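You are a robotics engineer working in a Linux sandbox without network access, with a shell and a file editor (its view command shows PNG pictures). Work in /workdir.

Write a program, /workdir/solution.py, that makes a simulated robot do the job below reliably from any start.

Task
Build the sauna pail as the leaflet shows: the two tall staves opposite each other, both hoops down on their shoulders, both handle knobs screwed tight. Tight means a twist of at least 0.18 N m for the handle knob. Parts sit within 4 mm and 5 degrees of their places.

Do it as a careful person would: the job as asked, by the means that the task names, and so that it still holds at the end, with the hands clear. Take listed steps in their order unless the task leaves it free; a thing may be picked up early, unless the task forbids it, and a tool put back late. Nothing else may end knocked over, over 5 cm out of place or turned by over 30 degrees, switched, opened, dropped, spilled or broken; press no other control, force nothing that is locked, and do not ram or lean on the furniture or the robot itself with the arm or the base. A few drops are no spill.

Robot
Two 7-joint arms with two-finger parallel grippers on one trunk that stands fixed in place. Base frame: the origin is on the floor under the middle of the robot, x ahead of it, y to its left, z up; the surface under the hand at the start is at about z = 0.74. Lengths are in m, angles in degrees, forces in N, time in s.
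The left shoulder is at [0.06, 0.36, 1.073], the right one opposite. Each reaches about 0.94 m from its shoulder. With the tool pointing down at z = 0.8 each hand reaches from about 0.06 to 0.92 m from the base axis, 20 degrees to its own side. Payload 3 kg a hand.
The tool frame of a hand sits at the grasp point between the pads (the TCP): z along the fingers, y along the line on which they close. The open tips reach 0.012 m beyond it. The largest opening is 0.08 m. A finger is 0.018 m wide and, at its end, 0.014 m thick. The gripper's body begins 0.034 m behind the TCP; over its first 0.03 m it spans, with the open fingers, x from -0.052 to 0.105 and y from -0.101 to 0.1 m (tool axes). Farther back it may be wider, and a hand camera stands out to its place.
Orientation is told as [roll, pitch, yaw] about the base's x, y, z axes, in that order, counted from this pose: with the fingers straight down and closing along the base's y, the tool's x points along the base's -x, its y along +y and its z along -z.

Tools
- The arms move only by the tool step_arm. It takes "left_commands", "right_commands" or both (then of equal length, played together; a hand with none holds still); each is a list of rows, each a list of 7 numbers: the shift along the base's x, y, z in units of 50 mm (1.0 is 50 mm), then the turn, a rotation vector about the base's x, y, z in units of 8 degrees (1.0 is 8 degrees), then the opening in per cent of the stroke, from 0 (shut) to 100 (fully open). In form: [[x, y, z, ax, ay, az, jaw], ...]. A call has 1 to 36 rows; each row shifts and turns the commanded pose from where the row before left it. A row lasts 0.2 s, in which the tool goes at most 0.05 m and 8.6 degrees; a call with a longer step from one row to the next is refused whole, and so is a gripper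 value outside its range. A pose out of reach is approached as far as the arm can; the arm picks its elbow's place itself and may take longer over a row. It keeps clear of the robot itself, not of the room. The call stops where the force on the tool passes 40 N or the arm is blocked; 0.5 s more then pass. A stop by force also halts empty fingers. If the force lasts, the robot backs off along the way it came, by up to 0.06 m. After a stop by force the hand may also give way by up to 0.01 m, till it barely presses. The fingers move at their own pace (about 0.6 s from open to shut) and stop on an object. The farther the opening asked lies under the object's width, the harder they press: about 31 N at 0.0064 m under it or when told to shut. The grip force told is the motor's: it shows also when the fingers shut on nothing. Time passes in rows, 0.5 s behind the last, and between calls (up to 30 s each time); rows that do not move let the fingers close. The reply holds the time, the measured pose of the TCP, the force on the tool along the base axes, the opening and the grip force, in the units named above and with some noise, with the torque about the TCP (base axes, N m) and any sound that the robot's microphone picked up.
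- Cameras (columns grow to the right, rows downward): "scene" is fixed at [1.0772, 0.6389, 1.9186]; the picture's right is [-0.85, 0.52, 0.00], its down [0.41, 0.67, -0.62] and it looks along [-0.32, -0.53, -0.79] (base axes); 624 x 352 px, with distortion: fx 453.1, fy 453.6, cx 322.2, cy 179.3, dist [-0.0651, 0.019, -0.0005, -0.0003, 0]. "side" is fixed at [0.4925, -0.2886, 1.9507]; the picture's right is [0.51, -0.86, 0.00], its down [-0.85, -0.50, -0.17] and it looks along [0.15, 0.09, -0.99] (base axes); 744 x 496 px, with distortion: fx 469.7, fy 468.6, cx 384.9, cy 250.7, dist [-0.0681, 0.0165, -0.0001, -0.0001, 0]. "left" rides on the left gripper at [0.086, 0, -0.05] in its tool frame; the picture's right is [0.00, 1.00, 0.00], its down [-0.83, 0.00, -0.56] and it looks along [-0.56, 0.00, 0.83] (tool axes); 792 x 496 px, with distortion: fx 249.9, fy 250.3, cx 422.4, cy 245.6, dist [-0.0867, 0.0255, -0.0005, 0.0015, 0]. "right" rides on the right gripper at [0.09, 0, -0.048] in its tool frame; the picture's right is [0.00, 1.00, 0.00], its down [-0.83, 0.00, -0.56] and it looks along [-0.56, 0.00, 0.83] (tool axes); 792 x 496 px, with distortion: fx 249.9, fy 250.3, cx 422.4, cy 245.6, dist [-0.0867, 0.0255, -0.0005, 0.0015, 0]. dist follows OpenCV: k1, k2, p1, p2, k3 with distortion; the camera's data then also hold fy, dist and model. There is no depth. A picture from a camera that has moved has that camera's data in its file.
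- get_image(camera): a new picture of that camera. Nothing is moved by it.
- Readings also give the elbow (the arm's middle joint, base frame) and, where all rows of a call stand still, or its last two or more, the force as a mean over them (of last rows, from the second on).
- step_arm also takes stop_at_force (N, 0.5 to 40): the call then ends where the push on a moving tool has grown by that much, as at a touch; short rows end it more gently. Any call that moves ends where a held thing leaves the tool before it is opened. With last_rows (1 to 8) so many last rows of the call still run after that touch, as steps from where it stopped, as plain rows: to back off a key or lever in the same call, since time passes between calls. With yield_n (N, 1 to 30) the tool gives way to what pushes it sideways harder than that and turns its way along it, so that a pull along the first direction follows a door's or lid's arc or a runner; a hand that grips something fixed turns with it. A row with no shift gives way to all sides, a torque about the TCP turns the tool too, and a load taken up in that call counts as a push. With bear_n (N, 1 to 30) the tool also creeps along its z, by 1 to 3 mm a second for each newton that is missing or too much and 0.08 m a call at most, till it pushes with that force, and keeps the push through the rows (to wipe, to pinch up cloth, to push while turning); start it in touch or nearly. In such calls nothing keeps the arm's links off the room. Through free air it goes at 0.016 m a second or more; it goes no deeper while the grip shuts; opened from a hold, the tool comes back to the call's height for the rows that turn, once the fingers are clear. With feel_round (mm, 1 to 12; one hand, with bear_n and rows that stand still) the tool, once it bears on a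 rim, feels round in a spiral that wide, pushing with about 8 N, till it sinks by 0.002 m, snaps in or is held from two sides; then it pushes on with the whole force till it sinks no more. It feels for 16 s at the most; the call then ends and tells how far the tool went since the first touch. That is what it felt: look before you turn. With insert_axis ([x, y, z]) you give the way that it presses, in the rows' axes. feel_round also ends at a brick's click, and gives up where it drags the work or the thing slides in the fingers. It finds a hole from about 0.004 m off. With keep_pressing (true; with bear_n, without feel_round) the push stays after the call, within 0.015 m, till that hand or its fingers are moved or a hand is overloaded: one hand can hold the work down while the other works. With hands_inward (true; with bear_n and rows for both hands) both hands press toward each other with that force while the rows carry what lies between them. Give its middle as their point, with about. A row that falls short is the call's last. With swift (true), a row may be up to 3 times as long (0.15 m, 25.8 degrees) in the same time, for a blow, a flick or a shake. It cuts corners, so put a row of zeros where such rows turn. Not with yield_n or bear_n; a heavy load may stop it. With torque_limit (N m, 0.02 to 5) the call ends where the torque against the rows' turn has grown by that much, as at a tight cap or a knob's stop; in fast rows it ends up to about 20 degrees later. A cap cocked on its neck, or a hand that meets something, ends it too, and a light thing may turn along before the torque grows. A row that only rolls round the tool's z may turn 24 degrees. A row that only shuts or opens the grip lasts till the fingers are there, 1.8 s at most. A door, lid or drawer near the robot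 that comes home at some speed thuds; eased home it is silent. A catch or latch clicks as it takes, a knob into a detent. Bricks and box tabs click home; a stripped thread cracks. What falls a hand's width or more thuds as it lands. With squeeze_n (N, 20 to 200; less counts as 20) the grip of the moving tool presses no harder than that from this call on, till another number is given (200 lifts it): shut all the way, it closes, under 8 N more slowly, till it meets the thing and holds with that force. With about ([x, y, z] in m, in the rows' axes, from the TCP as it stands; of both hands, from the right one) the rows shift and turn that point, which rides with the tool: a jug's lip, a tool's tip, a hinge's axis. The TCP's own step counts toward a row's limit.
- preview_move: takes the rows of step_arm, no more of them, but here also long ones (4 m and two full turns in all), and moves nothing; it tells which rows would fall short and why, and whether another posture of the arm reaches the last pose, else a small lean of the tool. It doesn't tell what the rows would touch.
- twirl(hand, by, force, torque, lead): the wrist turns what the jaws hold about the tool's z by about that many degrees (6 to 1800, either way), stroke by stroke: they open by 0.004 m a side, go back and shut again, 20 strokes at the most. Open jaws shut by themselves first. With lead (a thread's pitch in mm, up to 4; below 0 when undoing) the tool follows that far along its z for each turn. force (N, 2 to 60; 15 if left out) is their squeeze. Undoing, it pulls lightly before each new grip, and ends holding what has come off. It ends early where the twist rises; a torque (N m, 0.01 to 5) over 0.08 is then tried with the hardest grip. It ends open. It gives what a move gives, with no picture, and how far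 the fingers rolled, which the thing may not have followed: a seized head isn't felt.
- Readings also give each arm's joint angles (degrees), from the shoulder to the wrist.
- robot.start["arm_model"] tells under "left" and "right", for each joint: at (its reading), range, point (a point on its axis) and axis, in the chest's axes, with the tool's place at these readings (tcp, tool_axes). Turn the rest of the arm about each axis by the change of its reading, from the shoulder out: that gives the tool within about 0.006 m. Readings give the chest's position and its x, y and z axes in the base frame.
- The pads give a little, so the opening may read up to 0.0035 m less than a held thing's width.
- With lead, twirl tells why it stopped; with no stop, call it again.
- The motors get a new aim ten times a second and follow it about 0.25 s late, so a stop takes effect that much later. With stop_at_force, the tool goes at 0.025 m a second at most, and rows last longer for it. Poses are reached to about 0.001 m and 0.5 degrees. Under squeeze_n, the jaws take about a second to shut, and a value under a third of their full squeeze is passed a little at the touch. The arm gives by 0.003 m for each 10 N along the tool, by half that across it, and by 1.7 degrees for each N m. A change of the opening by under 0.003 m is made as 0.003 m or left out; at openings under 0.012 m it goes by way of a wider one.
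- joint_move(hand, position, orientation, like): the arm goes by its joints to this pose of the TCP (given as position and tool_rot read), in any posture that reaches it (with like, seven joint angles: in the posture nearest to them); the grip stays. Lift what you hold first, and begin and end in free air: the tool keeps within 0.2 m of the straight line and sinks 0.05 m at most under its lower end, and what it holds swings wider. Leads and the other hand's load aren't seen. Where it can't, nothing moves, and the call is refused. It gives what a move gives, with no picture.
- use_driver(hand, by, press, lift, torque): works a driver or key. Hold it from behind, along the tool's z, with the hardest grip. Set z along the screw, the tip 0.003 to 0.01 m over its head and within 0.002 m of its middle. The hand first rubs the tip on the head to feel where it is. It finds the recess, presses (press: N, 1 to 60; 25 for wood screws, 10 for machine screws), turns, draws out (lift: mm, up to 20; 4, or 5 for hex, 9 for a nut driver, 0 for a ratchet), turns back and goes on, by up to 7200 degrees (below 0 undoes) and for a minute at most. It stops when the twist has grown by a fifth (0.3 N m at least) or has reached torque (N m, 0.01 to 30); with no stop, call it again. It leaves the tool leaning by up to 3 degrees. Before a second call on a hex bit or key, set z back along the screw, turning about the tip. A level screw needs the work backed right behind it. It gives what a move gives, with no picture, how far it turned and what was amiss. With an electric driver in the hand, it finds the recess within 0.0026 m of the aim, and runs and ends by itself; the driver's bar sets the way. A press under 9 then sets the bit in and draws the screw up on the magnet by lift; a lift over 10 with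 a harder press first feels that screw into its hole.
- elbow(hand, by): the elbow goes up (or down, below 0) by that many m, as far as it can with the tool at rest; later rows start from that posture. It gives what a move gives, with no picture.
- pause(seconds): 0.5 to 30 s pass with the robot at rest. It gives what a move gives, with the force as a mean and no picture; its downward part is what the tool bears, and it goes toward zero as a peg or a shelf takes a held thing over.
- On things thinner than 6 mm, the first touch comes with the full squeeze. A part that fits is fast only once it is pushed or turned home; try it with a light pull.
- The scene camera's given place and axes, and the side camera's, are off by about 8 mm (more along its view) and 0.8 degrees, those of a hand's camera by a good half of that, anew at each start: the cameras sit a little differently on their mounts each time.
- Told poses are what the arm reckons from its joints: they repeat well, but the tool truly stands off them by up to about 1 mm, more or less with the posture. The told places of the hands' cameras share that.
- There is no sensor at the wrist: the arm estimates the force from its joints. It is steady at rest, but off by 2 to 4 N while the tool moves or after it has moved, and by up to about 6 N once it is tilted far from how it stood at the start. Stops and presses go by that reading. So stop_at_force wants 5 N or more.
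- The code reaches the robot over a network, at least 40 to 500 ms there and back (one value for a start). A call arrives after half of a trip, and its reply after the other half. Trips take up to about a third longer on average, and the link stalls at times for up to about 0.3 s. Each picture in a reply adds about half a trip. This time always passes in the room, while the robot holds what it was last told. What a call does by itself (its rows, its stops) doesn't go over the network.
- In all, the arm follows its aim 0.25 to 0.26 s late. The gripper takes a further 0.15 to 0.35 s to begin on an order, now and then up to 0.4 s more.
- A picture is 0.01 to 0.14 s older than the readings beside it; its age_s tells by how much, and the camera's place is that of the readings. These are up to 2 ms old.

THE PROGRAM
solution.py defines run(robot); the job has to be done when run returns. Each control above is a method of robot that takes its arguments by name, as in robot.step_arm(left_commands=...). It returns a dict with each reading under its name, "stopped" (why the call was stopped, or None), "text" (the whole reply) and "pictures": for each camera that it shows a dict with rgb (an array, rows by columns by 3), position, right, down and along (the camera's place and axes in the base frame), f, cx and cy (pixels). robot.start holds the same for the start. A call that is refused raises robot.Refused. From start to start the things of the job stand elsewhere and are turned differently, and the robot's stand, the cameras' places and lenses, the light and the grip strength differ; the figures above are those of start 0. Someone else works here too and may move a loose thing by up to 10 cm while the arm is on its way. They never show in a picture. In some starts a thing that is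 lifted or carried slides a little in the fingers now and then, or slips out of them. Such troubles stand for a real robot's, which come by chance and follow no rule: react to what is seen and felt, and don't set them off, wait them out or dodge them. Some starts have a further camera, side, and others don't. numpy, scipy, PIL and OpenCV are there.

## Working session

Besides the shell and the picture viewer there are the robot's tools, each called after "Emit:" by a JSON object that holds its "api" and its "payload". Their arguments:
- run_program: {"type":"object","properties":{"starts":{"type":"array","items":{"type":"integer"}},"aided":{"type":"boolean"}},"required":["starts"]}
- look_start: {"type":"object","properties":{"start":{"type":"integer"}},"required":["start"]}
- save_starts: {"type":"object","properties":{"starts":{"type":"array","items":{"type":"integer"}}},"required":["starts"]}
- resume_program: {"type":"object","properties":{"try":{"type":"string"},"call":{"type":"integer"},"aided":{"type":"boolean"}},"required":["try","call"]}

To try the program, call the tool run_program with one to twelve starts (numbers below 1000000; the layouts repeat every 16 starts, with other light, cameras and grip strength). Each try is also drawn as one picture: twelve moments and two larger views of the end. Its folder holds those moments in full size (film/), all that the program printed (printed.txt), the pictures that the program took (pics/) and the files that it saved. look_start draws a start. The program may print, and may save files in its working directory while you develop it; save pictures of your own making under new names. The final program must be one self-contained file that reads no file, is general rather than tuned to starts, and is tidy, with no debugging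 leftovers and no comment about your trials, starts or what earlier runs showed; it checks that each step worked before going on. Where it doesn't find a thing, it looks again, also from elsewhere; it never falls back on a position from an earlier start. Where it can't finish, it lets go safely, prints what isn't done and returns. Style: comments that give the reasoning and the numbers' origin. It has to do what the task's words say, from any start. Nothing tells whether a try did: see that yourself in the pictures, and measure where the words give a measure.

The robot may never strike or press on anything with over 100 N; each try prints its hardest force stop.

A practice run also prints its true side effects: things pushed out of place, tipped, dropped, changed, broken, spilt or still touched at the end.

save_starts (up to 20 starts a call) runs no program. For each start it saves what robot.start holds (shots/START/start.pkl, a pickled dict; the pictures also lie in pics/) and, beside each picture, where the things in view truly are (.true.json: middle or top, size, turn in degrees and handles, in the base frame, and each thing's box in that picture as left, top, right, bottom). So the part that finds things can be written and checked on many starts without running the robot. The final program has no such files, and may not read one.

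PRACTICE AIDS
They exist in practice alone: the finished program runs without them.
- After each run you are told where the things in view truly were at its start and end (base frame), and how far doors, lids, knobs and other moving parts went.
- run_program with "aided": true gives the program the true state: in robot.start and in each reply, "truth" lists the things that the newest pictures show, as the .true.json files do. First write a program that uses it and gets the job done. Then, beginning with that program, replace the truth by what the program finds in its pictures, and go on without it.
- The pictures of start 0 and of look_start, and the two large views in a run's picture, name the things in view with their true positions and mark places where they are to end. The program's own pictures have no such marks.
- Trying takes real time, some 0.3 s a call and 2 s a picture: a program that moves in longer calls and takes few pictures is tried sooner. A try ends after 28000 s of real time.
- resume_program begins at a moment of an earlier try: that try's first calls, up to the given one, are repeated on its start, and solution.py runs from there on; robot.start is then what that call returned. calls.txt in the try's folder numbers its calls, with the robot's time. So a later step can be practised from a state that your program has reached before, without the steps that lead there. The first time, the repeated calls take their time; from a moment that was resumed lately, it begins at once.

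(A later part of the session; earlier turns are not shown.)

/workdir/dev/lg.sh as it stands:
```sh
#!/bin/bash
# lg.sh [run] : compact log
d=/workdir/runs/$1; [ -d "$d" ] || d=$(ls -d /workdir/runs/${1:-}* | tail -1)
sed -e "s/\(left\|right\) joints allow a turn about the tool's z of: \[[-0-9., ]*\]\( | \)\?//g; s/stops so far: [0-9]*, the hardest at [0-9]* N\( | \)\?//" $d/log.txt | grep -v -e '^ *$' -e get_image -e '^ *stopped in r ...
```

Emit:
{"api": "run_program", "payload": {"starts": [26,27,30,31,37,38,39,40,41,42,43,44]}}

```text
start 26: the program ran to its end; ended at 1429 s after 460 calls; force stops 0; side effects: none; picture: runs/036_start26/film.png
truly, at the start (base frame, m): pail bottom middle [0.77, -0.212, 0.754], turned -104.0 degrees; tall handle stave middle [0.665, 0.218, 0.866], turned 88.0 degrees; short stave middle [0.59, -0.045, 0.819], turned 88.0 degrees; short stave middle [0.592, 0.008, 0.819], turned 88.0 degrees; short stave middle [0.594, 0.061, 0.819], turned 88.0 degrees; short stave middle [0.595, 0.114, 0.819], turned 88.0 degrees; short stave middle [0.597, 0.167, 0.819], turned 88.0 degrees; tall handle stave middle [0.663, 0.165, 0.866], turned 88.0 degrees; short stave middle [0.599, 0.22, 0.819], turned 88.0 degrees; short stave middle [0.656, -0.047, 0.819], turned 88.0 degrees; short stave middle [0.658, 0.006, 0.819], turned 88.0 degrees; short stave middle [0.66, 0.059, 0.819], turned 88.0 degrees; short stave middle [0.661, 0.112, 0.819], turned 88.0 degrees; wide hoop middle [0.848, 0.083, 0.752], turned -97.0 degrees; narrow hoop middle [0.81, -0.45, 0.747], turned -90.0 degrees; pail liner middle [0.627, -0.596, 0.809], turned -87.0 degrees
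truly, at the end (base frame, m): pail bottom middle [0.721, -0.23, 0.754], turned -104.0 degrees; tall handle stave middle [0.664, -0.291, 0.867], turned 134.0 degrees; short stave middle [0.641, -0.253, 0.82], turned 107.0 degrees; short stave middle [0.741, -0.148, 0.82], turned -14.0 degrees; short stave middle [0.64, -0.21, 0.82], turned 76.0 degrees; short stave middle [0.661, -0.172, 0.82], turned 46.0 degrees; short stave middle [0.698, -0.149, 0.82], turned 16.0 degrees; tall handle stave middle [0.779, -0.17, 0.867], turned -45.0 degrees; short stave middle [0.701, -0.312, 0.82], turned 166.0 degrees; short stave middle [0.802, -0.207, 0.82], turned -73.0 degrees; short stave middle [0.782, -0.289, 0.82], turned -134.0 degrees; short stave middle [0.803, -0.25, 0.82], turned -103.0 degrees; short stave middle [0.744, -0.311, 0.82], turned -164.0 degrees; wide hoop middle [0.722, -0.23, 0.81], turned -44.0 degrees; narrow hoop middle [0.722, -0.23, 0.865], turned 136.0 degrees; pail liner middle [0.722, -0.23, 0.837], turned 148.0 degrees
46 the pail is not where it was
111 the short stave is not in the fingers
The pail is built.
calls 460 clock 1428.7 cpu 192

start 27: the program ran to its end; ended at 830 s after 316 calls; force stops 0; side effects: pail liner on the floor; picture: runs/036_start27/film.png
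truly, at the start (base frame, m): pail bottom middle [0.722, -0.186, 0.754], turned -86.0 degrees; tall handle stave middle [0.63, 0.249, 0.866], turned 94.0 degrees; short stave middle [0.582, -0.02, 0.819], turned 94.0 degrees; short stave middle [0.578, 0.033, 0.819], turned 94.0 degrees; short stave middle [0.575, 0.086, 0.819], turned 94.0 degrees; short stave middle [0.571, 0.139, 0.819], turned 94.0 degrees; short stave middle [0.567, 0.192, 0.819], turned 94.0 degrees; tall handle stave middle [0.633, 0.196, 0.866], turned 94.0 degrees; short stave middle [0.564, 0.245, 0.819], turned 94.0 degrees; short stave middle [0.648, -0.015, 0.819], turned 94.0 degrees; short stave middle [0.644, 0.038, 0.819], turned 94.0 degrees; short stave middle [0.641, 0.09, 0.819], turned 94.0 degrees; short stave middle [0.637, 0.143, 0.819], turned 94.0 degrees; wide hoop middle [0.829, 0.077, 0.752], turned -67.0 degrees; narrow hoop middle [0.81, -0.45, 0.747], turned -90.0 degrees; pail liner middle [0.631, -0.581, 0.809], turned -91.0 degrees
truly, at the end (base frame, m): pail bottom middle [0.722, -0.186, 0.754], turned -86.0 degrees; tall handle stave middle [0.652, -0.233, 0.867], turned 124.0 degrees; short stave middle [0.638, -0.191, 0.82], turned 94.0 degrees; short stave middle [0.759, -0.11, 0.82], turned -26.0 degrees; short stave middle [0.716, -0.102, 0.82], turned 4.0 degrees; short stave middle [0.675, -0.116, 0.82], turned 33.0 degrees; short stave middle [0.647, -0.149, 0.82], turned 64.0 degrees; tall handle stave middle [0.792, -0.139, 0.867], turned -56.0 degrees; short stave middle [0.685, -0.261, 0.82], turned 153.0 degrees; short stave middle [0.806, -0.18, 0.82], turned -86.0 degrees; short stave middle [0.797, -0.223, 0.82], turned -116.0 degrees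; short stave middle [0.769, -0.255, 0.82], turned -146.0 degrees; short stave middle [0.727, -0.27, 0.82], turned -176.0 degrees; wide hoop middle [0.722, -0.186, 0.81], turned -56.0 degrees; narrow hoop middle [0.723, -0.185, 0.865], turned -56.0 degrees; pail liner middle [0.379, -0.359, 0.069], turned -109.0 degrees
208 the wide hoop is not where it was
261 the liner is not in the fingers
274 the liner is not to be found
287 the liner is not to be found
300 the liner is not to be found
313 the liner is not to be found
313 the liner is not to be found
Stopped: the liner is not to be found.
Not done: the liner, the handle bar, the first knob, the second knob.
calls 316 clock 830.2 cpu 169

start 30: the program ran to its end; ended at 1542 s after 534 calls; force stops 0; side effects: none; picture: runs/036_start30/film.png
truly, at the start (base frame, m): pail bottom middle [0.724, -0.203, 0.754], turned -98.0 degrees; tall handle stave middle [0.636, 0.268, 0.866], turned 94.0 degrees; short stave middle [0.587, 0.0, 0.819], turned 94.0 degrees; short stave middle [0.583, 0.053, 0.819], turned 94.0 degrees; short stave middle [0.58, 0.105, 0.819], turned 94.0 degrees; short stave middle [0.577, 0.158, 0.819], turned 94.0 degrees; short stave middle [0.573, 0.211, 0.819], turned 94.0 degrees; tall handle stave middle [0.639, 0.215, 0.866], turned 94.0 degrees; short stave middle [0.57, 0.264, 0.819], turned 94.0 degrees; short stave middle [0.653, 0.004, 0.819], turned 94.0 degrees; short stave middle [0.649, 0.057, 0.819], turned 94.0 degrees; short stave middle [0.646, 0.11, 0.819], turned 94.0 degrees; short stave middle [0.642, 0.163, 0.819], turned 94.0 degrees; wide hoop middle [0.889, 0.076, 0.752], turned -93.0 degrees; narrow hoop middle [0.826, -0.444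, 0.747], turned -83.0 degrees; pail liner middle [0.629, -0.614, 0.809], turned -93.0 degrees
truly, at the end (base frame, m): pail bottom middle [0.723, -0.201, 0.754], turned -99.0 degrees; tall handle stave middle [0.801, -0.171, 0.867], turned -71.0 degrees; short stave middle [0.64, -0.187, 0.82], turned 81.0 degrees; short stave middle [0.777, -0.136, 0.82], turned -39.0 degrees; short stave middle [0.658, -0.147, 0.82], turned 51.0 degrees; short stave middle [0.694, -0.122, 0.82], turned 21.0 degrees; short stave middle [0.737, -0.118, 0.82], turned -10.0 degrees; tall handle stave middle [0.645, -0.231, 0.867], turned 108.0 degrees; short stave middle [0.67, -0.266, 0.82], turned 142.0 degrees; short stave middle [0.806, -0.215, 0.82], turned -99.0 degrees; short stave middle [0.788, -0.254, 0.82], turned -130.0 degrees; short stave middle [0.753, -0.28, 0.82], turned -159.0 degrees; short stave middle [0.709, -0.284, 0.82], turned 171.0 degrees; wide hoop middle [0.723, -0.201, 0.81], turned -69.0 degrees; narrow hoop middle [0.722, -0.201, 0.865], turned 111.0 degrees; pail liner middle [0.723, -0.201, 0.837], turned 77.0 degrees
The pail is built.
calls 534 clock 1541.7 cpu 179

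start 31: the program ran to its end; ended at 1530 s after 569 calls; force stops 0; side effects: none; picture: runs/036_start31/film.png
truly, at the start (base frame, m): pail bottom middle [0.729, -0.217, 0.754], turned -90.0 degrees; tall handle stave middle [0.629, 0.23, 0.866], turned 95.0 degrees; short stave middle [0.584, -0.04, 0.819], turned 95.0 degrees; short stave middle [0.58, 0.013, 0.819], turned 95.0 degrees; short stave middle [0.576, 0.066, 0.819], turned 95.0 degrees; short stave middle [0.572, 0.119, 0.819], turned 95.0 degrees; short stave middle [0.567, 0.172, 0.819], turned 95.0 degrees; tall handle stave middle [0.633, 0.177, 0.866], turned 95.0 degrees; short stave middle [0.563, 0.224, 0.819], turned 95.0 degrees; short stave middle [0.65, -0.034, 0.819], turned 95.0 degrees; short stave middle [0.646, 0.018, 0.819], turned 95.0 degrees; short stave middle [0.642, 0.071, 0.819], turned 95.0 degrees; short stave middle [0.637, 0.124, 0.819], turned 95.0 degrees; wide hoop middle [0.857, 0.065, 0.752], turned -122.0 degrees; narrow hoop middle [0.81, -0.45, 0.747], turned -90.0 degrees; pail liner middle [0.623, -0.593, 0.809], turned -79.0 degrees
truly, at the end (base frame, m): pail bottom middle [0.73, -0.217, 0.754], turned -90.0 degrees; tall handle stave middle [0.658, -0.259, 0.867], turned 118.0 degrees; short stave middle [0.814, -0.217, 0.821], turned -90.0 degrees; short stave middle [0.688, -0.29, 0.82], turned 150.0 degrees; short stave middle [0.73, -0.301, 0.82], turned -180.0 degrees; short stave middle [0.773, -0.29, 0.82], turned -150.0 degrees; short stave middle [0.657, -0.175, 0.82], turned 60.0 degrees; tall handle stave middle [0.802, -0.175, 0.867], turned -62.0 degrees; short stave middle [0.772, -0.144, 0.82], turned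 -31.0 degrees; short stave middle [0.646, -0.217, 0.82], turned 90.0 degrees; short stave middle [0.803, -0.259, 0.82], turned -120.0 degrees; short stave middle [0.73, -0.133, 0.82], turned 0.0 degrees; short stave middle [0.688, -0.144, 0.82], turned 30.0 degrees; wide hoop middle [0.73, -0.217, 0.81], turned 120.0 degrees; narrow hoop middle [0.729, -0.217, 0.865], turned -60.0 degrees; pail liner middle [0.73, -0.217, 0.837], turned -3.0 degrees
The pail is built.
calls 569 clock 1529.9 cpu 173

start 37: the program ran to its end; ended at 1484 s after 482 calls; force stops 0; side effects: none; picture: runs/036_start37/film.png
truly, at the start (base frame, m): pail bottom middle [0.776, -0.219, 0.754], turned -87.0 degrees; tall handle stave middle [0.659, 0.258, 0.866], turned 84.0 degrees; short stave middle [0.566, 0.001, 0.819], turned 84.0 degrees; short stave middle [0.571, 0.054, 0.819], turned 84.0 degrees; short stave middle [0.577, 0.107, 0.819], turned 84.0 degrees; short stave middle [0.582, 0.159, 0.819], turned 84.0 degrees; short stave middle [0.588, 0.212, 0.819], turned 84.0 degrees; tall handle stave middle [0.654, 0.205, 0.866], turned 84.0 degrees; short stave middle [0.594, 0.265, 0.819], turned 84.0 degrees; short stave middle [0.631, -0.006, 0.819], turned 84.0 degrees; short stave middle [0.637, 0.047, 0.819], turned 84.0 degrees; short stave middle [0.642, 0.1, 0.819], turned 84.0 degrees; short stave middle [0.648, 0.152, 0.819], turned 84.0 degrees; wide hoop middle [0.853, 0.038, 0.752], turned -92.0 degrees; narrow hoop middle [0.817, -0.461, 0.747], turned -89.0 degrees; pail liner middle [0.634, -0.552, 0.809], turned -92.0 degrees
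truly, at the end (base frame, m): pail bottom middle [0.716, -0.217, 0.754], turned -86.0 degrees; tall handle stave middle [0.785, -0.17, 0.867], turned -57.0 degrees; short stave middle [0.8, -0.211, 0.82], turned -86.0 degrees; short stave middle [0.633, -0.223, 0.82], turned 94.0 degrees; short stave middle [0.641, -0.18, 0.82], turned 64.0 degrees; short stave middle [0.669, -0.148, 0.82], turned 35.0 degrees; short stave middle [0.709, -0.133, 0.82], turned 5.0 degrees; tall handle stave middle [0.647, -0.264, 0.867], turned 122.0 degrees; short stave middle [0.68, -0.293, 0.82], turned 154.0 degrees; short stave middle [0.752, -0.141, 0.82], turned -26.0 degrees; short stave middle [0.791, -0.254, 0.82], turned -116.0 degrees; short stave middle [0.764, -0.286, 0.82], turned -145.0 degrees; short stave middle [0.722, -0.301, 0.82], turned -176.0 degrees; wide hoop middle [0.716, -0.218, 0.81], turned -55.0 degrees; narrow hoop middle [0.715, -0.217, 0.865], turned 125.0 degrees; pail liner middle [0.717, -0.216, 0.837], turned 68.0 degrees
The pail is built.
calls 482 clock 1483.7 cpu 186

start 38: the program ran to its end; ended at 1558 s after 583 calls; force stops 0; side effects: none; picture: runs/036_start38/film.png
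truly, at the start (base frame, m): pail bottom middle [0.73, -0.187, 0.754], turned -97.0 degrees; tall handle stave middle [0.638, 0.249, 0.866], turned 94.0 degrees; short stave middle [0.592, -0.02, 0.819], turned 94.0 degrees; short stave middle [0.588, 0.033, 0.819], turned 94.0 degrees; short stave middle [0.584, 0.085, 0.819], turned 94.0 degrees; short stave middle [0.58, 0.138, 0.819], turned 94.0 degrees; short stave middle [0.576, 0.191, 0.819], turned 94.0 degrees; tall handle stave middle [0.642, 0.196, 0.866], turned 94.0 degrees; short stave middle [0.572, 0.244, 0.819], turned 94.0 degrees; short stave middle [0.658, -0.015, 0.819], turned 94.0 degrees; short stave middle [0.654, 0.038, 0.819], turned 94.0 degrees; short stave middle [0.65, 0.091, 0.819], turned 94.0 degrees; short stave middle [0.646, 0.143, 0.819], turned 94.0 degrees; wide hoop middle [0.898, 0.094, 0.752], turned -84.0 degrees; narrow hoop middle [0.81, -0.467, 0.747], turned -90.0 degrees; pail liner middle [0.627, -0.584, 0.809], turned -85.0 degrees
truly, at the end (base frame, m): pail bottom middle [0.707, -0.186, 0.754], turned -97.0 degrees; tall handle stave middle [0.657, -0.253, 0.867], turned 141.0 degrees; short stave middle [0.63, -0.219, 0.82], turned 113.0 degrees; short stave middle [0.717, -0.103, 0.82], turned -8.0 degrees; short stave middle [0.624, -0.176, 0.82], turned 83.0 degrees; short stave middle [0.64, -0.136, 0.82], turned 54.0 degrees; short stave middle [0.74, -0.264, 0.82], turned -157.0 degrees; tall handle stave middle [0.757, -0.12, 0.867], turned -39.0 degrees; short stave middle [0.697, -0.27, 0.82], turned 173.0 degrees; short stave middle [0.785, -0.153, 0.82], turned -67.0 degrees; short stave middle [0.775, -0.237, 0.82], turned -127.0 degrees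; short stave middle [0.791, -0.196, 0.82], turned -97.0 degrees; short stave middle [0.675, -0.109, 0.82], turned 23.0 degrees; wide hoop middle [0.707, -0.187, 0.81], turned -36.0 degrees; narrow hoop middle [0.708, -0.186, 0.865], turned -38.0 degrees; pail liner middle [0.706, -0.185, 0.837], turned 119.0 degrees
224 the left arm fell short
228 the left arm fell short
The pail is built.
calls 583 clock 1558.4 cpu 203

start 39: the program ran to its end; ended at 1520 s after 436 calls; force stops 0; side effects: none; picture: runs/036_start39/film.png
truly, at the start (base frame, m): pail bottom middle [0.775, -0.187, 0.754], turned -76.0 degrees; tall handle stave middle [0.656, 0.252, 0.866], turned 86.0 degrees; short stave middle [0.574, -0.009, 0.819], turned 86.0 degrees; short stave middle [0.577, 0.044, 0.819], turned 86.0 degrees; short stave middle [0.58, 0.097, 0.819], turned 86.0 degrees; short stave middle [0.584, 0.15, 0.819], turned 86.0 degrees; short stave middle [0.587, 0.203, 0.819], turned 86.0 degrees; tall handle stave middle [0.653, 0.199, 0.866], turned 86.0 degrees; short stave middle [0.59, 0.256, 0.819], turned 86.0 degrees; short stave middle [0.64, -0.013, 0.819], turned 86.0 degrees; short stave middle [0.643, 0.04, 0.819], turned 86.0 degrees; short stave middle [0.646, 0.093, 0.819], turned 86.0 degrees; short stave middle [0.65, 0.146, 0.819], turned 86.0 degrees; wide hoop middle [0.853, 0.084, 0.752], turned -106.0 degrees; narrow hoop middle [0.816, -0.454, 0.747], turned -100.0 degrees; pail liner middle [0.613, -0.55, 0.809], turned -86.0 degrees
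truly, at the end (base frame, m): pail bottom middle [0.715, -0.2, 0.754], turned -76.0 degrees; tall handle stave middle [0.654, -0.258, 0.867], turned 131.0 degrees; short stave middle [0.633, -0.22, 0.82], turned 104.0 degrees; short stave middle [0.738, -0.12, 0.82], turned -16.0 degrees; short stave middle [0.635, -0.177, 0.82], turned 74.0 degrees; short stave middle [0.657, -0.139, 0.82], turned 44.0 degrees; short stave middle [0.695, -0.119, 0.82], turned 14.0 degrees; tall handle stave middle [0.775, -0.142, 0.867], turned -48.0 degrees; short stave middle [0.691, -0.281, 0.82], turned 164.0 degrees; short stave middle [0.797, -0.18, 0.82], turned -76.0 degrees; short stave middle [0.796, -0.224, 0.82], turned -106.0 degrees; short stave middle [0.773, -0.26, 0.82], turned -136.0 degrees; short stave middle [0.735, -0.282, 0.82], turned -167.0 degrees; wide hoop middle [0.716, -0.2, 0.81], turned -46.0 degrees; narrow hoop middle [0.715, -0.2, 0.865], turned 134.0 degrees; pail liner middle [0.715, -0.199, 0.837], turned 25.0 degrees
22 the handle bar is not where it was
The pail is built.
calls 436 clock 1520.3 cpu 186

start 40: the program ran to its end; ended at 1337 s after 430 calls; force stops 0; side effects: none; picture: runs/036_start40/film.png
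truly, at the start (base frame, m): pail bottom middle [0.779, -0.203, 0.754], turned -87.0 degrees; tall handle stave middle [0.624, 0.218, 0.866], turned 98.0 degrees; short stave middle [0.595, -0.054, 0.819], turned 98.0 degrees; short stave middle [0.588, -0.001, 0.819], turned 98.0 degrees; short stave middle [0.581, 0.051, 0.819], turned 98.0 degrees; short stave middle [0.573, 0.104, 0.819], turned 98.0 degrees; short stave middle [0.566, 0.156, 0.819], turned 98.0 degrees; tall handle stave middle [0.631, 0.165, 0.866], turned 98.0 degrees; short stave middle [0.559, 0.209, 0.819], turned 98.0 degrees; short stave middle [0.661, -0.044, 0.819], turned 98.0 degrees; short stave middle [0.653, 0.008, 0.819], turned 98.0 degrees; short stave middle [0.646, 0.06, 0.819], turned 98.0 degrees; short stave middle [0.639, 0.113, 0.819], turned 98.0 degrees; wide hoop middle [0.85, 0.07, 0.752], turned -52.0 degrees; narrow hoop middle [0.81, -0.45, 0.747], turned -90.0 degrees; pail liner middle [0.633, -0.607, 0.809], turned -95.0 degrees
truly, at the end (base frame, m): pail bottom middle [0.717, -0.216, 0.754], turned -87.0 degrees; tall handle stave middle [0.647, -0.262, 0.867], turned 121.0 degrees; short stave middle [0.633, -0.221, 0.82], turned 94.0 degrees; short stave middle [0.755, -0.141, 0.82], turned -27.0 degrees; short stave middle [0.713, -0.132, 0.82], turned 3.0 degrees; short stave middle [0.671, -0.146, 0.82], turned 33.0 degrees; short stave middle [0.642, -0.177, 0.82], turned 64.0 degrees; tall handle stave middle [0.787, -0.17, 0.867], turned -58.0 degrees; short stave middle [0.68, -0.291, 0.82], turned 152.0 degrees; short stave middle [0.801, -0.211, 0.82], turned -86.0 degrees; short stave middle [0.793, -0.253, 0.82], turned -117.0 degrees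; short stave middle [0.722, -0.3, 0.82], turned -176.0 degrees; short stave middle [0.764, -0.286, 0.82], turned -147.0 degrees; wide hoop middle [0.718, -0.217, 0.81], turned -57.0 degrees; narrow hoop middle [0.717, -0.216, 0.865], turned -57.0 degrees; pail liner middle [0.717, -0.215, 0.837], turned -96.0 degrees
341 the second knob is not where it was
The pail is built.
calls 430 clock 1337.4 cpu 171

start 41: the program ran to its end; ended at 1402 s after 430 calls; force stops 1, the hardest at 40 N; side effects: none; picture: runs/036_start41/film.png
truly, at the start (base frame, m): pail bottom middle [0.752, -0.202, 0.754], turned -99.0 degrees; tall handle stave middle [0.635, 0.24, 0.866], turned 89.0 degrees; short stave middle [0.563, -0.023, 0.819], turned 89.0 degrees; short stave middle [0.564, 0.03, 0.819], turned 89.0 degrees; short stave middle [0.565, 0.083, 0.819], turned 89.0 degrees; short stave middle [0.567, 0.136, 0.819], turned 89.0 degrees; short stave middle [0.568, 0.189, 0.819], turned 89.0 degrees; tall handle stave middle [0.634, 0.187, 0.866], turned 89.0 degrees; short stave middle [0.569, 0.242, 0.819], turned 89.0 degrees; short stave middle [0.629, -0.024, 0.819], turned 89.0 degrees; short stave middle [0.63, 0.029, 0.819], turned 89.0 degrees; short stave middle [0.631, 0.081, 0.819], turned 89.0 degrees; short stave middle [0.633, 0.134, 0.819], turned 89.0 degrees; wide hoop middle [0.803, 0.06, 0.752], turned -70.0 degrees; narrow hoop middle [0.81, -0.489, 0.747], turned -86.0 degrees; pail liner middle [0.61, -0.593, 0.809], turned -90.0 degrees
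truly, at the end (base frame, m): pail bottom middle [0.721, -0.202, 0.754], turned -100.0 degrees; tall handle stave middle [0.642, -0.231, 0.867], turned 108.0 degrees; short stave middle [0.639, -0.187, 0.82], turned 81.0 degrees; short stave middle [0.775, -0.137, 0.82], turned -40.0 degrees; short stave middle [0.657, -0.148, 0.82], turned 50.0 degrees; short stave middle [0.692, -0.123, 0.82], turned 20.0 degrees; short stave middle [0.75, -0.28, 0.82], turned -159.0 degrees; tall handle stave middle [0.8, -0.173, 0.867], turned -71.0 degrees; short stave middle [0.667, -0.266, 0.82], turned 140.0 degrees; short stave middle [0.804, -0.216, 0.82], turned -100.0 degrees; short stave middle [0.786, -0.256, 0.82], turned -130.0 degrees; short stave middle [0.707, -0.285, 0.82], turned 170.0 degrees; short stave middle [0.735, -0.119, 0.82], turned -10.0 degrees; wide hoop middle [0.721, -0.202, 0.81], turned -70.0 degrees; narrow hoop middle [0.721, -0.202, 0.865], turned -70.0 degrees; pail liner middle [0.722, -0.202, 0.837], turned 114.0 degrees
33 the right arm was stopped: stopped in row 18 (right hand): the force on the tool passed its limit at 40 N (the readings are from after the stop); the commanded pose is now the measured one
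The pail is built.
calls 430 clock 1402.0 cpu 173

start 42: the program ran to its end; ended at 1173 s after 383 calls; force stops 1, the hardest at 40 N; side effects: none; picture: runs/036_start42/film.png
truly, at the start (base frame, m): pail bottom middle [0.77, -0.212, 0.754], turned -104.0 degrees; tall handle stave middle [0.665, 0.218, 0.866], turned 88.0 degrees; short stave middle [0.59, -0.045, 0.819], turned 88.0 degrees; short stave middle [0.592, 0.008, 0.819], turned 88.0 degrees; short stave middle [0.594, 0.061, 0.819], turned 88.0 degrees; short stave middle [0.595, 0.114, 0.819], turned 88.0 degrees; short stave middle [0.597, 0.167, 0.819], turned 88.0 degrees; tall handle stave middle [0.663, 0.165, 0.866], turned 88.0 degrees; short stave middle [0.599, 0.22, 0.819], turned 88.0 degrees; short stave middle [0.656, -0.047, 0.819], turned 88.0 degrees; short stave middle [0.658, 0.006, 0.819], turned 88.0 degrees; short stave middle [0.66, 0.059, 0.819], turned 88.0 degrees; short stave middle [0.661, 0.112, 0.819], turned 88.0 degrees; wide hoop middle [0.848, 0.083, 0.752], turned -97.0 degrees; narrow hoop middle [0.81, -0.45, 0.747], turned -90.0 degrees; pail liner middle [0.627, -0.596, 0.809], turned -87.0 degrees
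truly, at the end (base frame, m): pail bottom middle [0.734, -0.221, 0.754], turned -105.0 degrees; tall handle stave middle [0.653, -0.243, 0.867], turned 105.0 degrees; short stave middle [0.653, -0.199, 0.82], turned 76.0 degrees; short stave middle [0.793, -0.161, 0.82], turned -45.0 degrees; short stave middle [0.674, -0.161, 0.82], turned 45.0 degrees; short stave middle [0.712, -0.139, 0.82], turned 15.0 degrees; short stave middle [0.713, -0.302, 0.82], turned 166.0 degrees; tall handle stave middle [0.815, -0.198, 0.867], turned -74.0 degrees; short stave middle [0.675, -0.28, 0.82], turned 135.0 degrees; short stave middle [0.816, -0.242, 0.82], turned -104.0 degrees; short stave middle [0.794, -0.28, 0.82], turned -134.0 degrees; short stave middle [0.756, -0.302, 0.82], turned -165.0 degrees; short stave middle [0.756, -0.139, 0.82], turned -14.0 degrees; wide hoop middle [0.733, -0.221, 0.81], turned -75.0 degrees; narrow hoop middle [0.734, -0.221, 0.865], turned -74.0 degrees; pail liner middle [0.735, -0.221, 0.837], turned -180.0 degrees
32 the first knob is not where it was
35 the right arm was stopped: stopped in row 31 (right hand): the force on the tool passed its limit at 40 N (the readings are from after the stop); the commanded pose is now the measured one
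37 the pail is not where it was
138 the short stave is not in the fingers
238 the wide hoop is not in the fingers
327 the first knob is not in the fingers
340 the first knob is not to be found
353 the first knob is not to be found
366 the first knob is not to be found
380 the first knob is not to be found
380 the first knob is not to be found
Stopped: the first knob is not to be found.
Not done: the first knob, the second knob.
calls 383 clock 1172.8 cpu 215

start 43: the program ran to its end; ended at 1349 s after 406 calls; force stops 0; side effects: none; picture: runs/036_start43/film.png
truly, at the start (base frame, m): pail bottom middle [0.722, -0.186, 0.754], turned -86.0 degrees; tall handle stave middle [0.63, 0.249, 0.866], turned 94.0 degrees; short stave middle [0.582, -0.02, 0.819], turned 94.0 degrees; short stave middle [0.578, 0.033, 0.819], turned 94.0 degrees; short stave middle [0.575, 0.086, 0.819], turned 94.0 degrees; short stave middle [0.571, 0.139, 0.819], turned 94.0 degrees; short stave middle [0.567, 0.192, 0.819], turned 94.0 degrees; tall handle stave middle [0.633, 0.196, 0.866], turned 94.0 degrees; short stave middle [0.564, 0.245, 0.819], turned 94.0 degrees; short stave middle [0.648, -0.015, 0.819], turned 94.0 degrees; short stave middle [0.644, 0.038, 0.819], turned 94.0 degrees; short stave middle [0.641, 0.09, 0.819], turned 94.0 degrees; short stave middle [0.637, 0.143, 0.819], turned 94.0 degrees; wide hoop middle [0.829, 0.077, 0.752], turned -67.0 degrees; narrow hoop middle [0.81, -0.45, 0.747], turned -90.0 degrees; pail liner middle [0.631, -0.581, 0.809], turned -91.0 degrees
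truly, at the end (base frame, m): pail bottom middle [0.723, -0.186, 0.754], turned -86.0 degrees; tall handle stave middle [0.653, -0.233, 0.867], turned 121.0 degrees; short stave middle [0.639, -0.191, 0.82], turned 94.0 degrees; short stave middle [0.76, -0.111, 0.82], turned -27.0 degrees; short stave middle [0.648, -0.149, 0.82], turned 63.0 degrees; short stave middle [0.676, -0.116, 0.82], turned 34.0 degrees; short stave middle [0.718, -0.103, 0.82], turned 4.0 degrees; tall handle stave middle [0.792, -0.14, 0.867], turned -58.0 degrees; short stave middle [0.686, -0.262, 0.82], turned 153.0 degrees; short stave middle [0.807, -0.181, 0.82], turned -87.0 degrees; short stave middle [0.798, -0.223, 0.82], turned -117.0 degrees; short stave middle [0.77, -0.256, 0.82], turned -146.0 degrees; short stave middle [0.728, -0.27, 0.82], turned -177.0 degrees; wide hoop middle [0.723, -0.188, 0.81], turned -56.0 degrees; narrow hoop middle [0.722, -0.187, 0.865], turned 125.0 degrees; pail liner middle [0.723, -0.187, 0.837], turned 127.0 degrees
The pail is built.
calls 406 clock 1349.1 cpu 162

start 44: the program ran to its end; ended at 1173 s after 396 calls; force stops 0; side effects: none; picture: runs/036_start44/film.png
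truly, at the start (base frame, m): pail bottom middle [0.776, -0.188, 0.754], turned -117.0 degrees; tall handle stave middle [0.639, 0.264, 0.866], turned 92.0 degrees; short stave middle [0.583, -0.003, 0.819], turned 92.0 degrees; short stave middle [0.581, 0.05, 0.819], turned 92.0 degrees; short stave middle [0.579, 0.103, 0.819], turned 92.0 degrees; short stave middle [0.577, 0.156, 0.819], turned 92.0 degrees; short stave middle [0.575, 0.209, 0.819], turned 92.0 degrees; tall handle stave middle [0.641, 0.211, 0.866], turned 92.0 degrees; short stave middle [0.573, 0.262, 0.819], turned 92.0 degrees; short stave middle [0.649, 0.0, 0.819], turned 92.0 degrees; short stave middle [0.647, 0.053, 0.819], turned 92.0 degrees; short stave middle [0.645, 0.105, 0.819], turned 92.0 degrees; short stave middle [0.643, 0.158, 0.819], turned 92.0 degrees; wide hoop middle [0.819, 0.128, 0.752], turned -88.0 degrees; narrow hoop middle [0.813, -0.489, 0.747], turned -92.0 degrees; pail liner middle [0.618, -0.604, 0.809], turned -86.0 degrees
truly, at the end (base frame, m): pail bottom middle [0.704, -0.267, 0.754], turned -149.0 degrees; tall handle stave middle [0.62, -0.268, 0.867], turned 91.0 degrees; short stave middle [0.63, -0.225, 0.82], turned 62.0 degrees; short stave middle [0.776, -0.223, 0.82], turned -59.0 degrees; short stave middle [0.66, -0.194, 0.82], turned 31.0 degrees; short stave middle [0.703, -0.182, 0.82], turned 1.0 degrees; short stave middle [0.745, -0.193, 0.82], turned -29.0 degrees; tall handle stave middle [0.788, -0.266, 0.867], turned -91.0 degrees; short stave middle [0.632, -0.31, 0.82], turned 121.0 degrees; short stave middle [0.777, -0.308, 0.82], turned -120.0 degrees; short stave middle [0.747, -0.339, 0.82], turned -149.0 degrees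; short stave middle [0.705, -0.35, 0.82], turned -179.0 degrees; short stave middle [0.663, -0.34, 0.82], turned 151.0 degrees; wide hoop middle [0.704, -0.267, 0.81], turned -89.0 degrees; narrow hoop middle [0.703, -0.266, 0.865], turned -89.0 degrees; pail liner middle [0.705, -0.266, 0.837], turned 33.0 degrees
217 the wide hoop is not in the fingers
238 the pail is not where it was
291 the liner is not where it was
393 the second knob is out of reach
393 the second knob is out of reach
393 the second knob is out of reach
393 the second knob is out of reach
393 the second knob is out of reach
393 the second knob is out of reach
Stopped: the second knob is out of reach.
Not done: the second knob.
calls 396 clock 1172.6 cpu 208
```

```bash
cd /workdir; dev/lg.sh 036_start27 | awk '/STATE 25[0-9] set_part liner|STATE 24[0-9] set_part liner/{f=1} f' | head -30 | cut -c1-260
```

```text
 > STATE 254 set_part liner
 > PICK right liner [629.3 -580. 740.7] yaw -1.5 tilt 0.1 [60. 0. 0.] [-0.06 0.035 0.14]
#255 t=697.2 right rows=12 p=[0.5723, -0.5446, 0.9155] r=[0.3, 0.4, 58.7] F=[0.2, -0.2, -1.0] w=0.0297 g=0.1
 > arrived [-0.1 -2.5 0.2] [-0.3 0.3 -0.2] posture (-78, 0, (0.457), ([0.2 , -0.41, 1.37])) elbow [0.21 -0.38 1.36]
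 > track liner ok 0.86 n=138 moved [1.1 -0.1 -0.4] [0.2 -0.1 -3.5] -> liner [630.4 -580.2 740.3] yaw -5.0 tilt 0.1
#257 t=699.6 right rows=8 p=[0.5733, -0.5412, 0.88] r=[-0.1, 0.2, 54.8] F=[-0.6, -0.7, 0.8] w=0.0297 g=0.0
#258 t=701.0 right rows=2 p=[0.5733, -0.5412, 0.8801] r=[-0.1, 0.2, 54.8] F=[-0.5, -0.5, 0.9] w=0.0013 g=24.1
#259 t=702.9 right rows=7 p=[0.5735, -0.5409, 0.9296] r=[0.0, -0.4, 54.8] F=[-1.2, -1.1, -2.6] w=0.0013 g=24.4
 > follow liner ok 0.93 n=75 in hand [-0.8 -0.5 -0.3] [0.5 0.3 0.1]
#261 t=705.0 right rows=19 p=[0.6323, -0.4249, 1.0197] r=[-0.2, 0.0, 44.3] F=[-0.4, -2.1, -0.7] w=0.0 g=18.6 stop=row 6: the held thing left the tool
 > TROUBLE the liner is not in the fingers
 > STATE 261 locate 
#262 t=706.4 right rows=2 p=[0.6324, -0.4248, 1.0198] r=[-0.1, 0.0, 44.3] F=[-0.4, -2.3, -0.7] w=0.03 g=0.1
 heard: thud
#263 t=708.8 right rows=9 p=[0.6804, -0.4737, 1.0403] r=[-0.3, 0.2, 0.2] F=[-0.7, 1.2, -1.2] w=0.03 g=0.0
 > arrived [-0.3 -0. -0.3] [0.3 0.2 -0.2] posture (-10, 1, (0.57), ([0.22, -0.39, 1.35])) elbow [0.23 -0.36 1.35]
 > track liner FAILED 0.02 n=130 moved [0. 0. 0.] [0. 0. -0.] -> liner [680.1 -473.7 740.] yaw -15.6 tilt 0.0
 > search False 0.02 n=130 liner [680.1 -473.7 740.] yaw -15.6 tilt 0.0
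#265 t=713.2 right rows=15 p=[0.6804, -0.4731, 1.0404] r=[0.3, 0.0, 89.8] F=[-0.8, -0.9, -1.2] w=0.03 g=0.0
 > arrived [-0.6 -0.3 -0.4] [-0.3 -0. 0.2] posture (-100, 1, (0.57), ([0.22, -0.39, 1.35])) elbow [0.23 -0.37 1.35]
 > track liner FAILED 0.02 n=255 moved [0. 0. 0.] [0. 0. 0.] -> liner [680.1 -473.7 740.] yaw -15.6 tilt 0.0
 > search False 0.02 n=255 liner [680.1 -473.7 740.] yaw -15.6 tilt 0.0
#267 t=718.0 right rows=15 p=[0.601, -0.452, 1.0391] r=[0.1, -0.2, 0.1] F=[0.6, -0.7, -0.1] w=0.03 g=0.1
 > arrived [-1. -2. 0.9] [-0.1 -0.2 -0.1] posture (-10, 1, (0.491), ([0.15, -0.37, 1.39])) elbow [0.15 -0.37 1.39]
 > track liner FAILED 0.01 n=369 moved [0. 0. 0.] [0. 0. 0.] -> liner [680.1 -473.7 740.] yaw -15.6 tilt 0.0
 > search False 0.01 n=369 liner [680.1 -473.7 740.] yaw -15.6 tilt 0.0
#269 t=722.2 right rows=12 p=[0.6996, -0.1997, 1.0405] r=[0.0, 0.0, -69.7] F=[-0.2, -1.3, -1.2] w=0.03 g=0.0
 > arrived [0.4 -0.3 -0.5] [0. 0. -0.3] posture (84, 0, (0.598), ([0.24, -0.31, 1.34])) elbow [0.24 -0.29 1.34]
 > track liner FAILED 0.02 n=446 moved [0. 0. 0.] [0. 0. 0.] -> liner [680.1 -473.7 740.] yaw -15.6 tilt 0.0
 > search False 0.02 n=446 liner [680.1 -473.7 740.] yaw -15.6 tilt 0.0
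```

```bash
cd /workdir; dev/lg.sh 036_start42 | awk '/set_knob first/{f=1} f' | head -34 | cut -c1-260; echo; dev/lg.sh 036_start42 | grep -n -B7 -A3 "TROUBLE the right arm was stopped" | cut -c1-260; echo;  dev/lg.sh 036_start41 | grep -n -B7 -A3 "TROUBLE the right arm was stopped" | cut -c1-260
```

```text
 > STATE 320 set_knob first knob
 > PICK right first knob [623.5 -441.9 740.4] yaw 17.6 tilt 0.0 [0. 0. 0.] [0. 0. 0.015]
#321 t=975.3 right rows=35 p=[0.623, -0.4422, 0.7927] r=[-0.1, 0.4, 17.7] F=[-0.8, 0.1, 3.5] w=0.05 g=0.1
 > arrived [0.6 -0.1 2.7] [0.1 0.4 -0.1] posture (-26, 0, (0.487), ([0.29, -0.39, 1.3])) elbow [0.29 -0.37 1.3]
 > track first knob ok 1.00 n=58 moved [0.4 0.1 -0.] [-0. -0. -0.3] -> first knob [623.9 -441.7 740.4] yaw 17.3 tilt 0.0
#323 t=978.9 right rows=9 p=[0.6234, -0.4406, 0.7558] r=[0.0, -0.3, 17.7] F=[-0.6, -0.2, 1.9] w=0.05 g=0.1
#324 t=981.2 right rows=2 p=[0.6232, -0.4406, 0.7557] r=[0.0, -0.3, 17.7] F=[-0.7, 0.0, 1.8] w=0.0292 g=44.5
#325 t=983.7 right rows=7 p=[0.6244, -0.4414, 0.8053] r=[-0.1, 0.3, 17.1] F=[-0.9, -1.8, 1.0] w=0.0292 g=44.0
 > follow first knob ok 1.00 n=44 in hand [-0. -0.5 0.4] [0.1 -0.3 -0.]
#327 t=989.8 right rows=22 p=[0.7202, -0.3635, 0.9511] r=[0.1, 0.2, 16.6] F=[-1.5, -1.0, 3.0] w=0.0 g=33.7 stop=row 12: the held thing left the tool
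 heard: thud | row 12: the held thing left the tool
 > TROUBLE the first knob is not in the fingers
 > STATE 327 locate 
#328 t=991.9 right rows=2 p=[0.7203, -0.3636, 0.951] r=[0.2, 0.1, 16.6] F=[-1.6, -0.8, 2.5] w=0.0497 g=0.0
#329 t=994.1 right rows=6 p=[0.7196, -0.3634, 1.04] r=[0.0, 0.2, -0.1] F=[0.7, 0.1, 1.3] w=0.0497 g=0.1
 > arrived [0.3 -0.4 0.] [-0. 0.2 0.1] posture (0, 0, (0.598), ([0.25, -0.36, 1.34])) elbow [0.25 -0.34 1.34]
 > track first knob FAILED 0.00 n=44 moved [0. 0. 0.] [0. 0. 0.] -> first knob [719.9 -363. 740.] yaw 16.6 tilt 0.0
 > search False 0.00 n=44 first knob [719.9 -363. 740.] yaw 16.6 tilt 0.0
#331 t=1000.1 right rows=15 p=[0.7208, -0.3617, 1.0406] r=[0.0, 0.0, 90.1] F=[-0.3, 0.5, 1.8] w=0.0497 g=0.1
 > arrived [-1.3 -0.9 -0.6] [0. 0. -0.1] posture (-90, 0, (0.598), ([0.25, -0.36, 1.34])) elbow [0.25 -0.36 1.34]
 > track first knob FAILED 0.00 n=86 moved [0. 0. 0.] [0. 0. 0.] -> first knob [719.9 -363. 740.] yaw 16.6 tilt 0.0
 > search False 0.00 n=86 first knob [719.9 -363. 740.] yaw 16.6 tilt 0.0
#333 t=1006.3 right rows=15 p=[0.5985, -0.4496, 1.0393] r=[0.0, -0.1, 0.2] F=[0.4, -0.6, 2.0] w=0.0497 g=0.0
 > arrived [1.5 0.4 0.7] [-0. -0.1 -0.2] posture (-10, 1, (0.491), ([0.15, -0.37, 1.39])) elbow [0.15 -0.37 1.39]
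 > track first knob FAILED 0.00 n=125 moved [0. 0. 0.] [0. 0. 0.] -> first knob [719.9 -363. 740.] yaw 16.6 tilt 0.0
 > search False 0.00 n=125 first knob [719.9 -363. 740.] yaw 16.6 tilt 0.0
#335 t=1012.6 right rows=12 p=[0.7002, -0.1993, 1.0394] r=[-0.2, 0.4, -70.2] F=[-0.6, -1.1, 2.2] w=0.0497 g=0.0
 > arrived [0.6 0.4 0.6] [0.2 0.4 0.2] posture (84, 0, (0.598), ([0.24, -0.31, 1.34])) elbow [0.24 -0.31 1.34]
 > track first knob FAILED 0.00 n=125 moved [0. 0. 0.] [0. 0. 0.] -> first knob [719.9 -363. 740.] yaw 16.6 tilt 0.0
 > search False 0.00 n=125 first knob [719.9 -363. 740.] yaw 16.6 tilt 0.0
#337 t=1019.9 right rows=14 p=[0.5999, 0.049, 1.0403] r=[-0.1, -0.2, 10.0] F=[0.0, -1.4, 1.6] w=0.0497 g=0.1
 > arrived [0.3 -1. -0.3] [0.1 -0.2 0.] posture (28, 1, (0.615), ([0.23, -0.24, 1.33])) elbow [0.23 -0.25 1.33]
 > track first knob FAILED 0.00 n=125 moved [0. 0. 0.] [0. 0. 0.] -> first knob [719.9 -363. 740.] yaw 16.6 tilt 0.0
 > search False 0.00 n=125 first knob [719.9 -363. 740.] yaw 16.6 tilt 0.0

51- > TROUBLE the first knob is not where it was
52- > STATE 32 next_stave 
53- > STATE 32 draw pail 
54-#33 t=114.0 right rows=8 p=[0.7703, -0.2109, 0.8057] r=[-0.3, 0.1, 12.1] F=[-0.8, -0.3, 1.2] w=0.0601 g=0.0
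55- > arrived [0.2 0.8 0.1] [0.3 0.1 -0.3] posture (0, 0, (0.641), ([0.35, -0.3 , 1.21])) elbow [0.36 -0.33 1.2]
56- > track pail ok 1.00 n=307 moved [-0.1 0.1 -0.1] [-0. 0. 0.] -> pail [770.5 -211.7 740.8] yaw 46.1 tilt 0.0
57-#35 t=122.2 right rows=31 p=[0.7242, -0.2232, 0.7801] r=[-0.1, -0.1, 11.6] F=[0.7, 1.0, 3.8] w=0.0601 g=0.0 stop=row 31: the force on the tool passed its limit at 40 N (the readings are from after the stop)
58: > TROUBLE the right arm was stopped: row 31: the force on the tool passed its limit at 40 N (the readings are from after the stop)
59- > STATE 35 next_stave 
60- > STATE 35 draw pail 
61-#36 t=126.6 right rows=9 p=[0.7704, -0.2114, 0.8059] r=[-0.1, -0.2, 11.6] F=[-0.6, 0.0, 1.2] w=0.0601 g=0.0

44-#29 t=99.2 right rows=6 p=[0.719, -0.392, 0.7913] r=[-0.2, 0.1, 65.9] F=[-0.1, -1.2, -1.6] w=0.0452 g=0.1
45- > track handle bar ok 0.97 n=109 moved [-0.4 -0.5 1.] [-0. -0. -0.4] -> handle bar [708.3 -418. 741.] yaw 66.3 tilt 0.0
46- > STATE 30 draw pail 
47-#31 t=103.9 right rows=16 p=[0.7503, -0.2027, 0.8052] r=[-0.3, 0.3, 13.0] F=[-0.5, -1.0, -0.2] w=0.0604 g=0.1
48- > arrived [1.7 -1. 0.4] [0.3 0.3 -0.1] posture (0, 0, (0.625), ([0.34, -0.3 , 1.22])) elbow [0.35 -0.33 1.22]
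49- > track pail ok 1.00 n=307 moved [0.2 -0.1 0.] [-0. -0. -0.] -> pail [752. -201.3 740.6] yaw 20.8 tilt 0.1
50-#33 t=108.5 right rows=28 p=[0.7523, -0.2008, 0.7796] r=[0.0, 0.1, 13.0] F=[-0.7, -1.1, 0.8] w=0.0604 g=0.0 stop=row 18: the force on the tool passed its limit at 40 N (the readings are from after the stop)
51: > TROUBLE the right arm was stopped: row 18: the force on the tool passed its limit at 40 N (the readings are from after the stop)
52- > STATE 33 next_stave 
53- > STATE 33 draw pail 
54-#34 t=113.4 right rows=7 p=[0.7519, -0.2017, 0.8053] r=[0.1, 0.0, 13.0] F=[-0.7, -1.1, -2.3] w=0.0604 g=0.0
```

```bash
cd /workdir; dev/lg.sh 036_start44 | grep -E "STATE|TROUBLE|PICK|search" | tail -32 | cut -c1-200; echo; dev/lg.sh 036_start38 | grep -B9 -A1 "fell short" | cut -c1-280
```

```text
 > TROUBLE the pail is not where it was
 > STATE 238 put_back 
 > STATE 244 set_part wide hoop
 > PICK left wide hoop [818.4 134.5 739.6] yaw 91.2 tilt 0.0 [0. 37. 0.] [0.108 0. 0.017]
 > STATE 264 set_part narrow hoop
 > PICK right narrow hoop [812.8 -491.7 740.5] yaw 87.4 tilt 0.0 [180. 0. 0.] [-0.1 0. 0.014]
 > STATE 287 set_part liner
 > PICK right liner [617.5 -606.3 740.7] yaw -0.2 tilt 0.2 [150. 0. 0.] [-0.035 -0.06 0.14]
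 > search False 0.02 n=86 liner [617.5 -606.3 740.7] yaw -0.2 tilt 0.2
 > search True 0.89 n=130 liner [623.6 -549.8 739.8] yaw 0.3 tilt 0.1
 > TROUBLE the liner is not where it was
 > STATE 291 set_part liner
 > PICK right liner [623.6 -549.8 739.8] yaw 0.3 tilt 0.1 [30. 0. 0.] [-0.035 0.06 0.14]
 > STATE 308 set_part handle bar
 > PICK right handle bar [555.8 -328. 739.6] yaw 89.3 tilt 0.1 [0. 0. 0.] [-0.06 0. 0.014]
 > PICK right handle bar [556.1 -403.6 739.5] yaw 89.3 tilt 0.1 [0. 0. 0.] [0. 0. 0.014]
 > STATE 339 set_knob first knob
 > PICK right first knob [679.4 -451.9 739.7] yaw -22.8 tilt 0.0 [60. 0. 0.] [0. 0. 0.015]
 > STATE 372 tighten first knob
 > STATE 393 set_knob second knob
 > TROUBLE the second knob is out of reach
 > STATE 393 set_knob second knob
 > TROUBLE the second knob is out of reach
 > STATE 393 set_knob second knob
 > TROUBLE the second knob is out of reach
 > STATE 393 set_knob second knob
 > TROUBLE the second knob is out of reach
 > STATE 393 set_knob second knob
 > TROUBLE the second knob is out of reach
 > TROUBLE the second knob is out of reach
 > STATE 393 finish 
 > STATE 396 end

#218 t=587.0 left rows=2 p=[0.8243, 0.1519, 0.7573] r=[-0.5, -30.1, 50.8] F=[0.1, 0.6, 0.7] w=0.0301 g=0.0
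#219 t=588.7 left rows=6 p=[0.8241, 0.1521, 0.7955] r=[-0.5, -30.1, 50.8] F=[0.9, -0.4, -0.1] w=0.0301 g=0.2
 > track wide hoop ok 0.92 n=138 moved [1.4 -1.5 -0.6] [0. -0.1 -1.4] -> wide hoop [898.2 96.4 739.4] yaw 109.3 tilt 0.1
 > PICK left wide hoop [898.2 96.4 739.4] yaw 109.3 tilt 0.1 [0. 37. 0.] [0.108 0. 0.017]
#221 t=593.1 left rows=17 p=[0.8614, 0.1985, 0.7999] r=[0.0, 36.6, 109.3] F=[1.1, 0.1, 0.6] w=0.0399 g=0.1
 > arrived [0.4 1. -1.4] [-0. -0.3 0.] posture (86, 2, (0.693), ([0.38, 0.33, 1.12])) elbow [0.38 0.34 1.12]
 > track wide hoop ok 0.83 n=179 moved [0.1 0.4 0.1] [-0. 0.1 -2.7] -> wide hoop [897.8 96.4 739.5] yaw 106.6 tilt 0.0
#223 t=595.7 left rows=9 p=[0.8674, 0.2005, 0.7787] r=[0.7, 37.4, 106.9] F=[-8.6, 1.7, 37.1] w=0.0413 g=5.5
#224 t=597.0 left rows=4 p=[0.8662, 0.2006, 0.7792] r=[0.1, 37.0, 106.7] F=[2.2, 0.9, 6.0] w=0.0403 g=0.2
 > TROUBLE the left arm fell short
 > STATE 224 set_part wide hoop
 > PICK left wide hoop [897.8 96.4 739.5] yaw 106.6 tilt 0.0 [0. 37. 0.] [0.108 0. 0.017]
#225 t=598.5 left rows=3 p=[0.8663, 0.1998, 0.7968] r=[-0.1, 36.9, 106.5] F=[1.8, 0.1, 0.0] w=0.0399 g=0.0
 > arrived [-1.1 0.6 1.3] [0. -0.1 0.1] posture (86, 3, (0.7), ([0.38, 0.33, 1.11])) elbow [0.38 0.34 1.11]
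 > track wide hoop ok 0.82 n=179 moved [-0.2 -0.2 -0.2] [-0. 0. -0.5] -> wide hoop [898.1 96.2 739.2] yaw 106.1 tilt 0.0
#227 t=601.0 left rows=9 p=[0.8687, 0.2003, 0.7789] r=[0.5, 37.6, 106.3] F=[-6.4, -0.4, 36.4] w=0.0413 g=4.8
#228 t=602.4 left rows=4 p=[0.8675, 0.1999, 0.7793] r=[-0.1, 37.1, 105.9] F=[2.9, 2.0, 3.9] w=0.0399 g=0.1
 > TROUBLE the left arm fell short
 > STATE 228 set_part wide hoop
```

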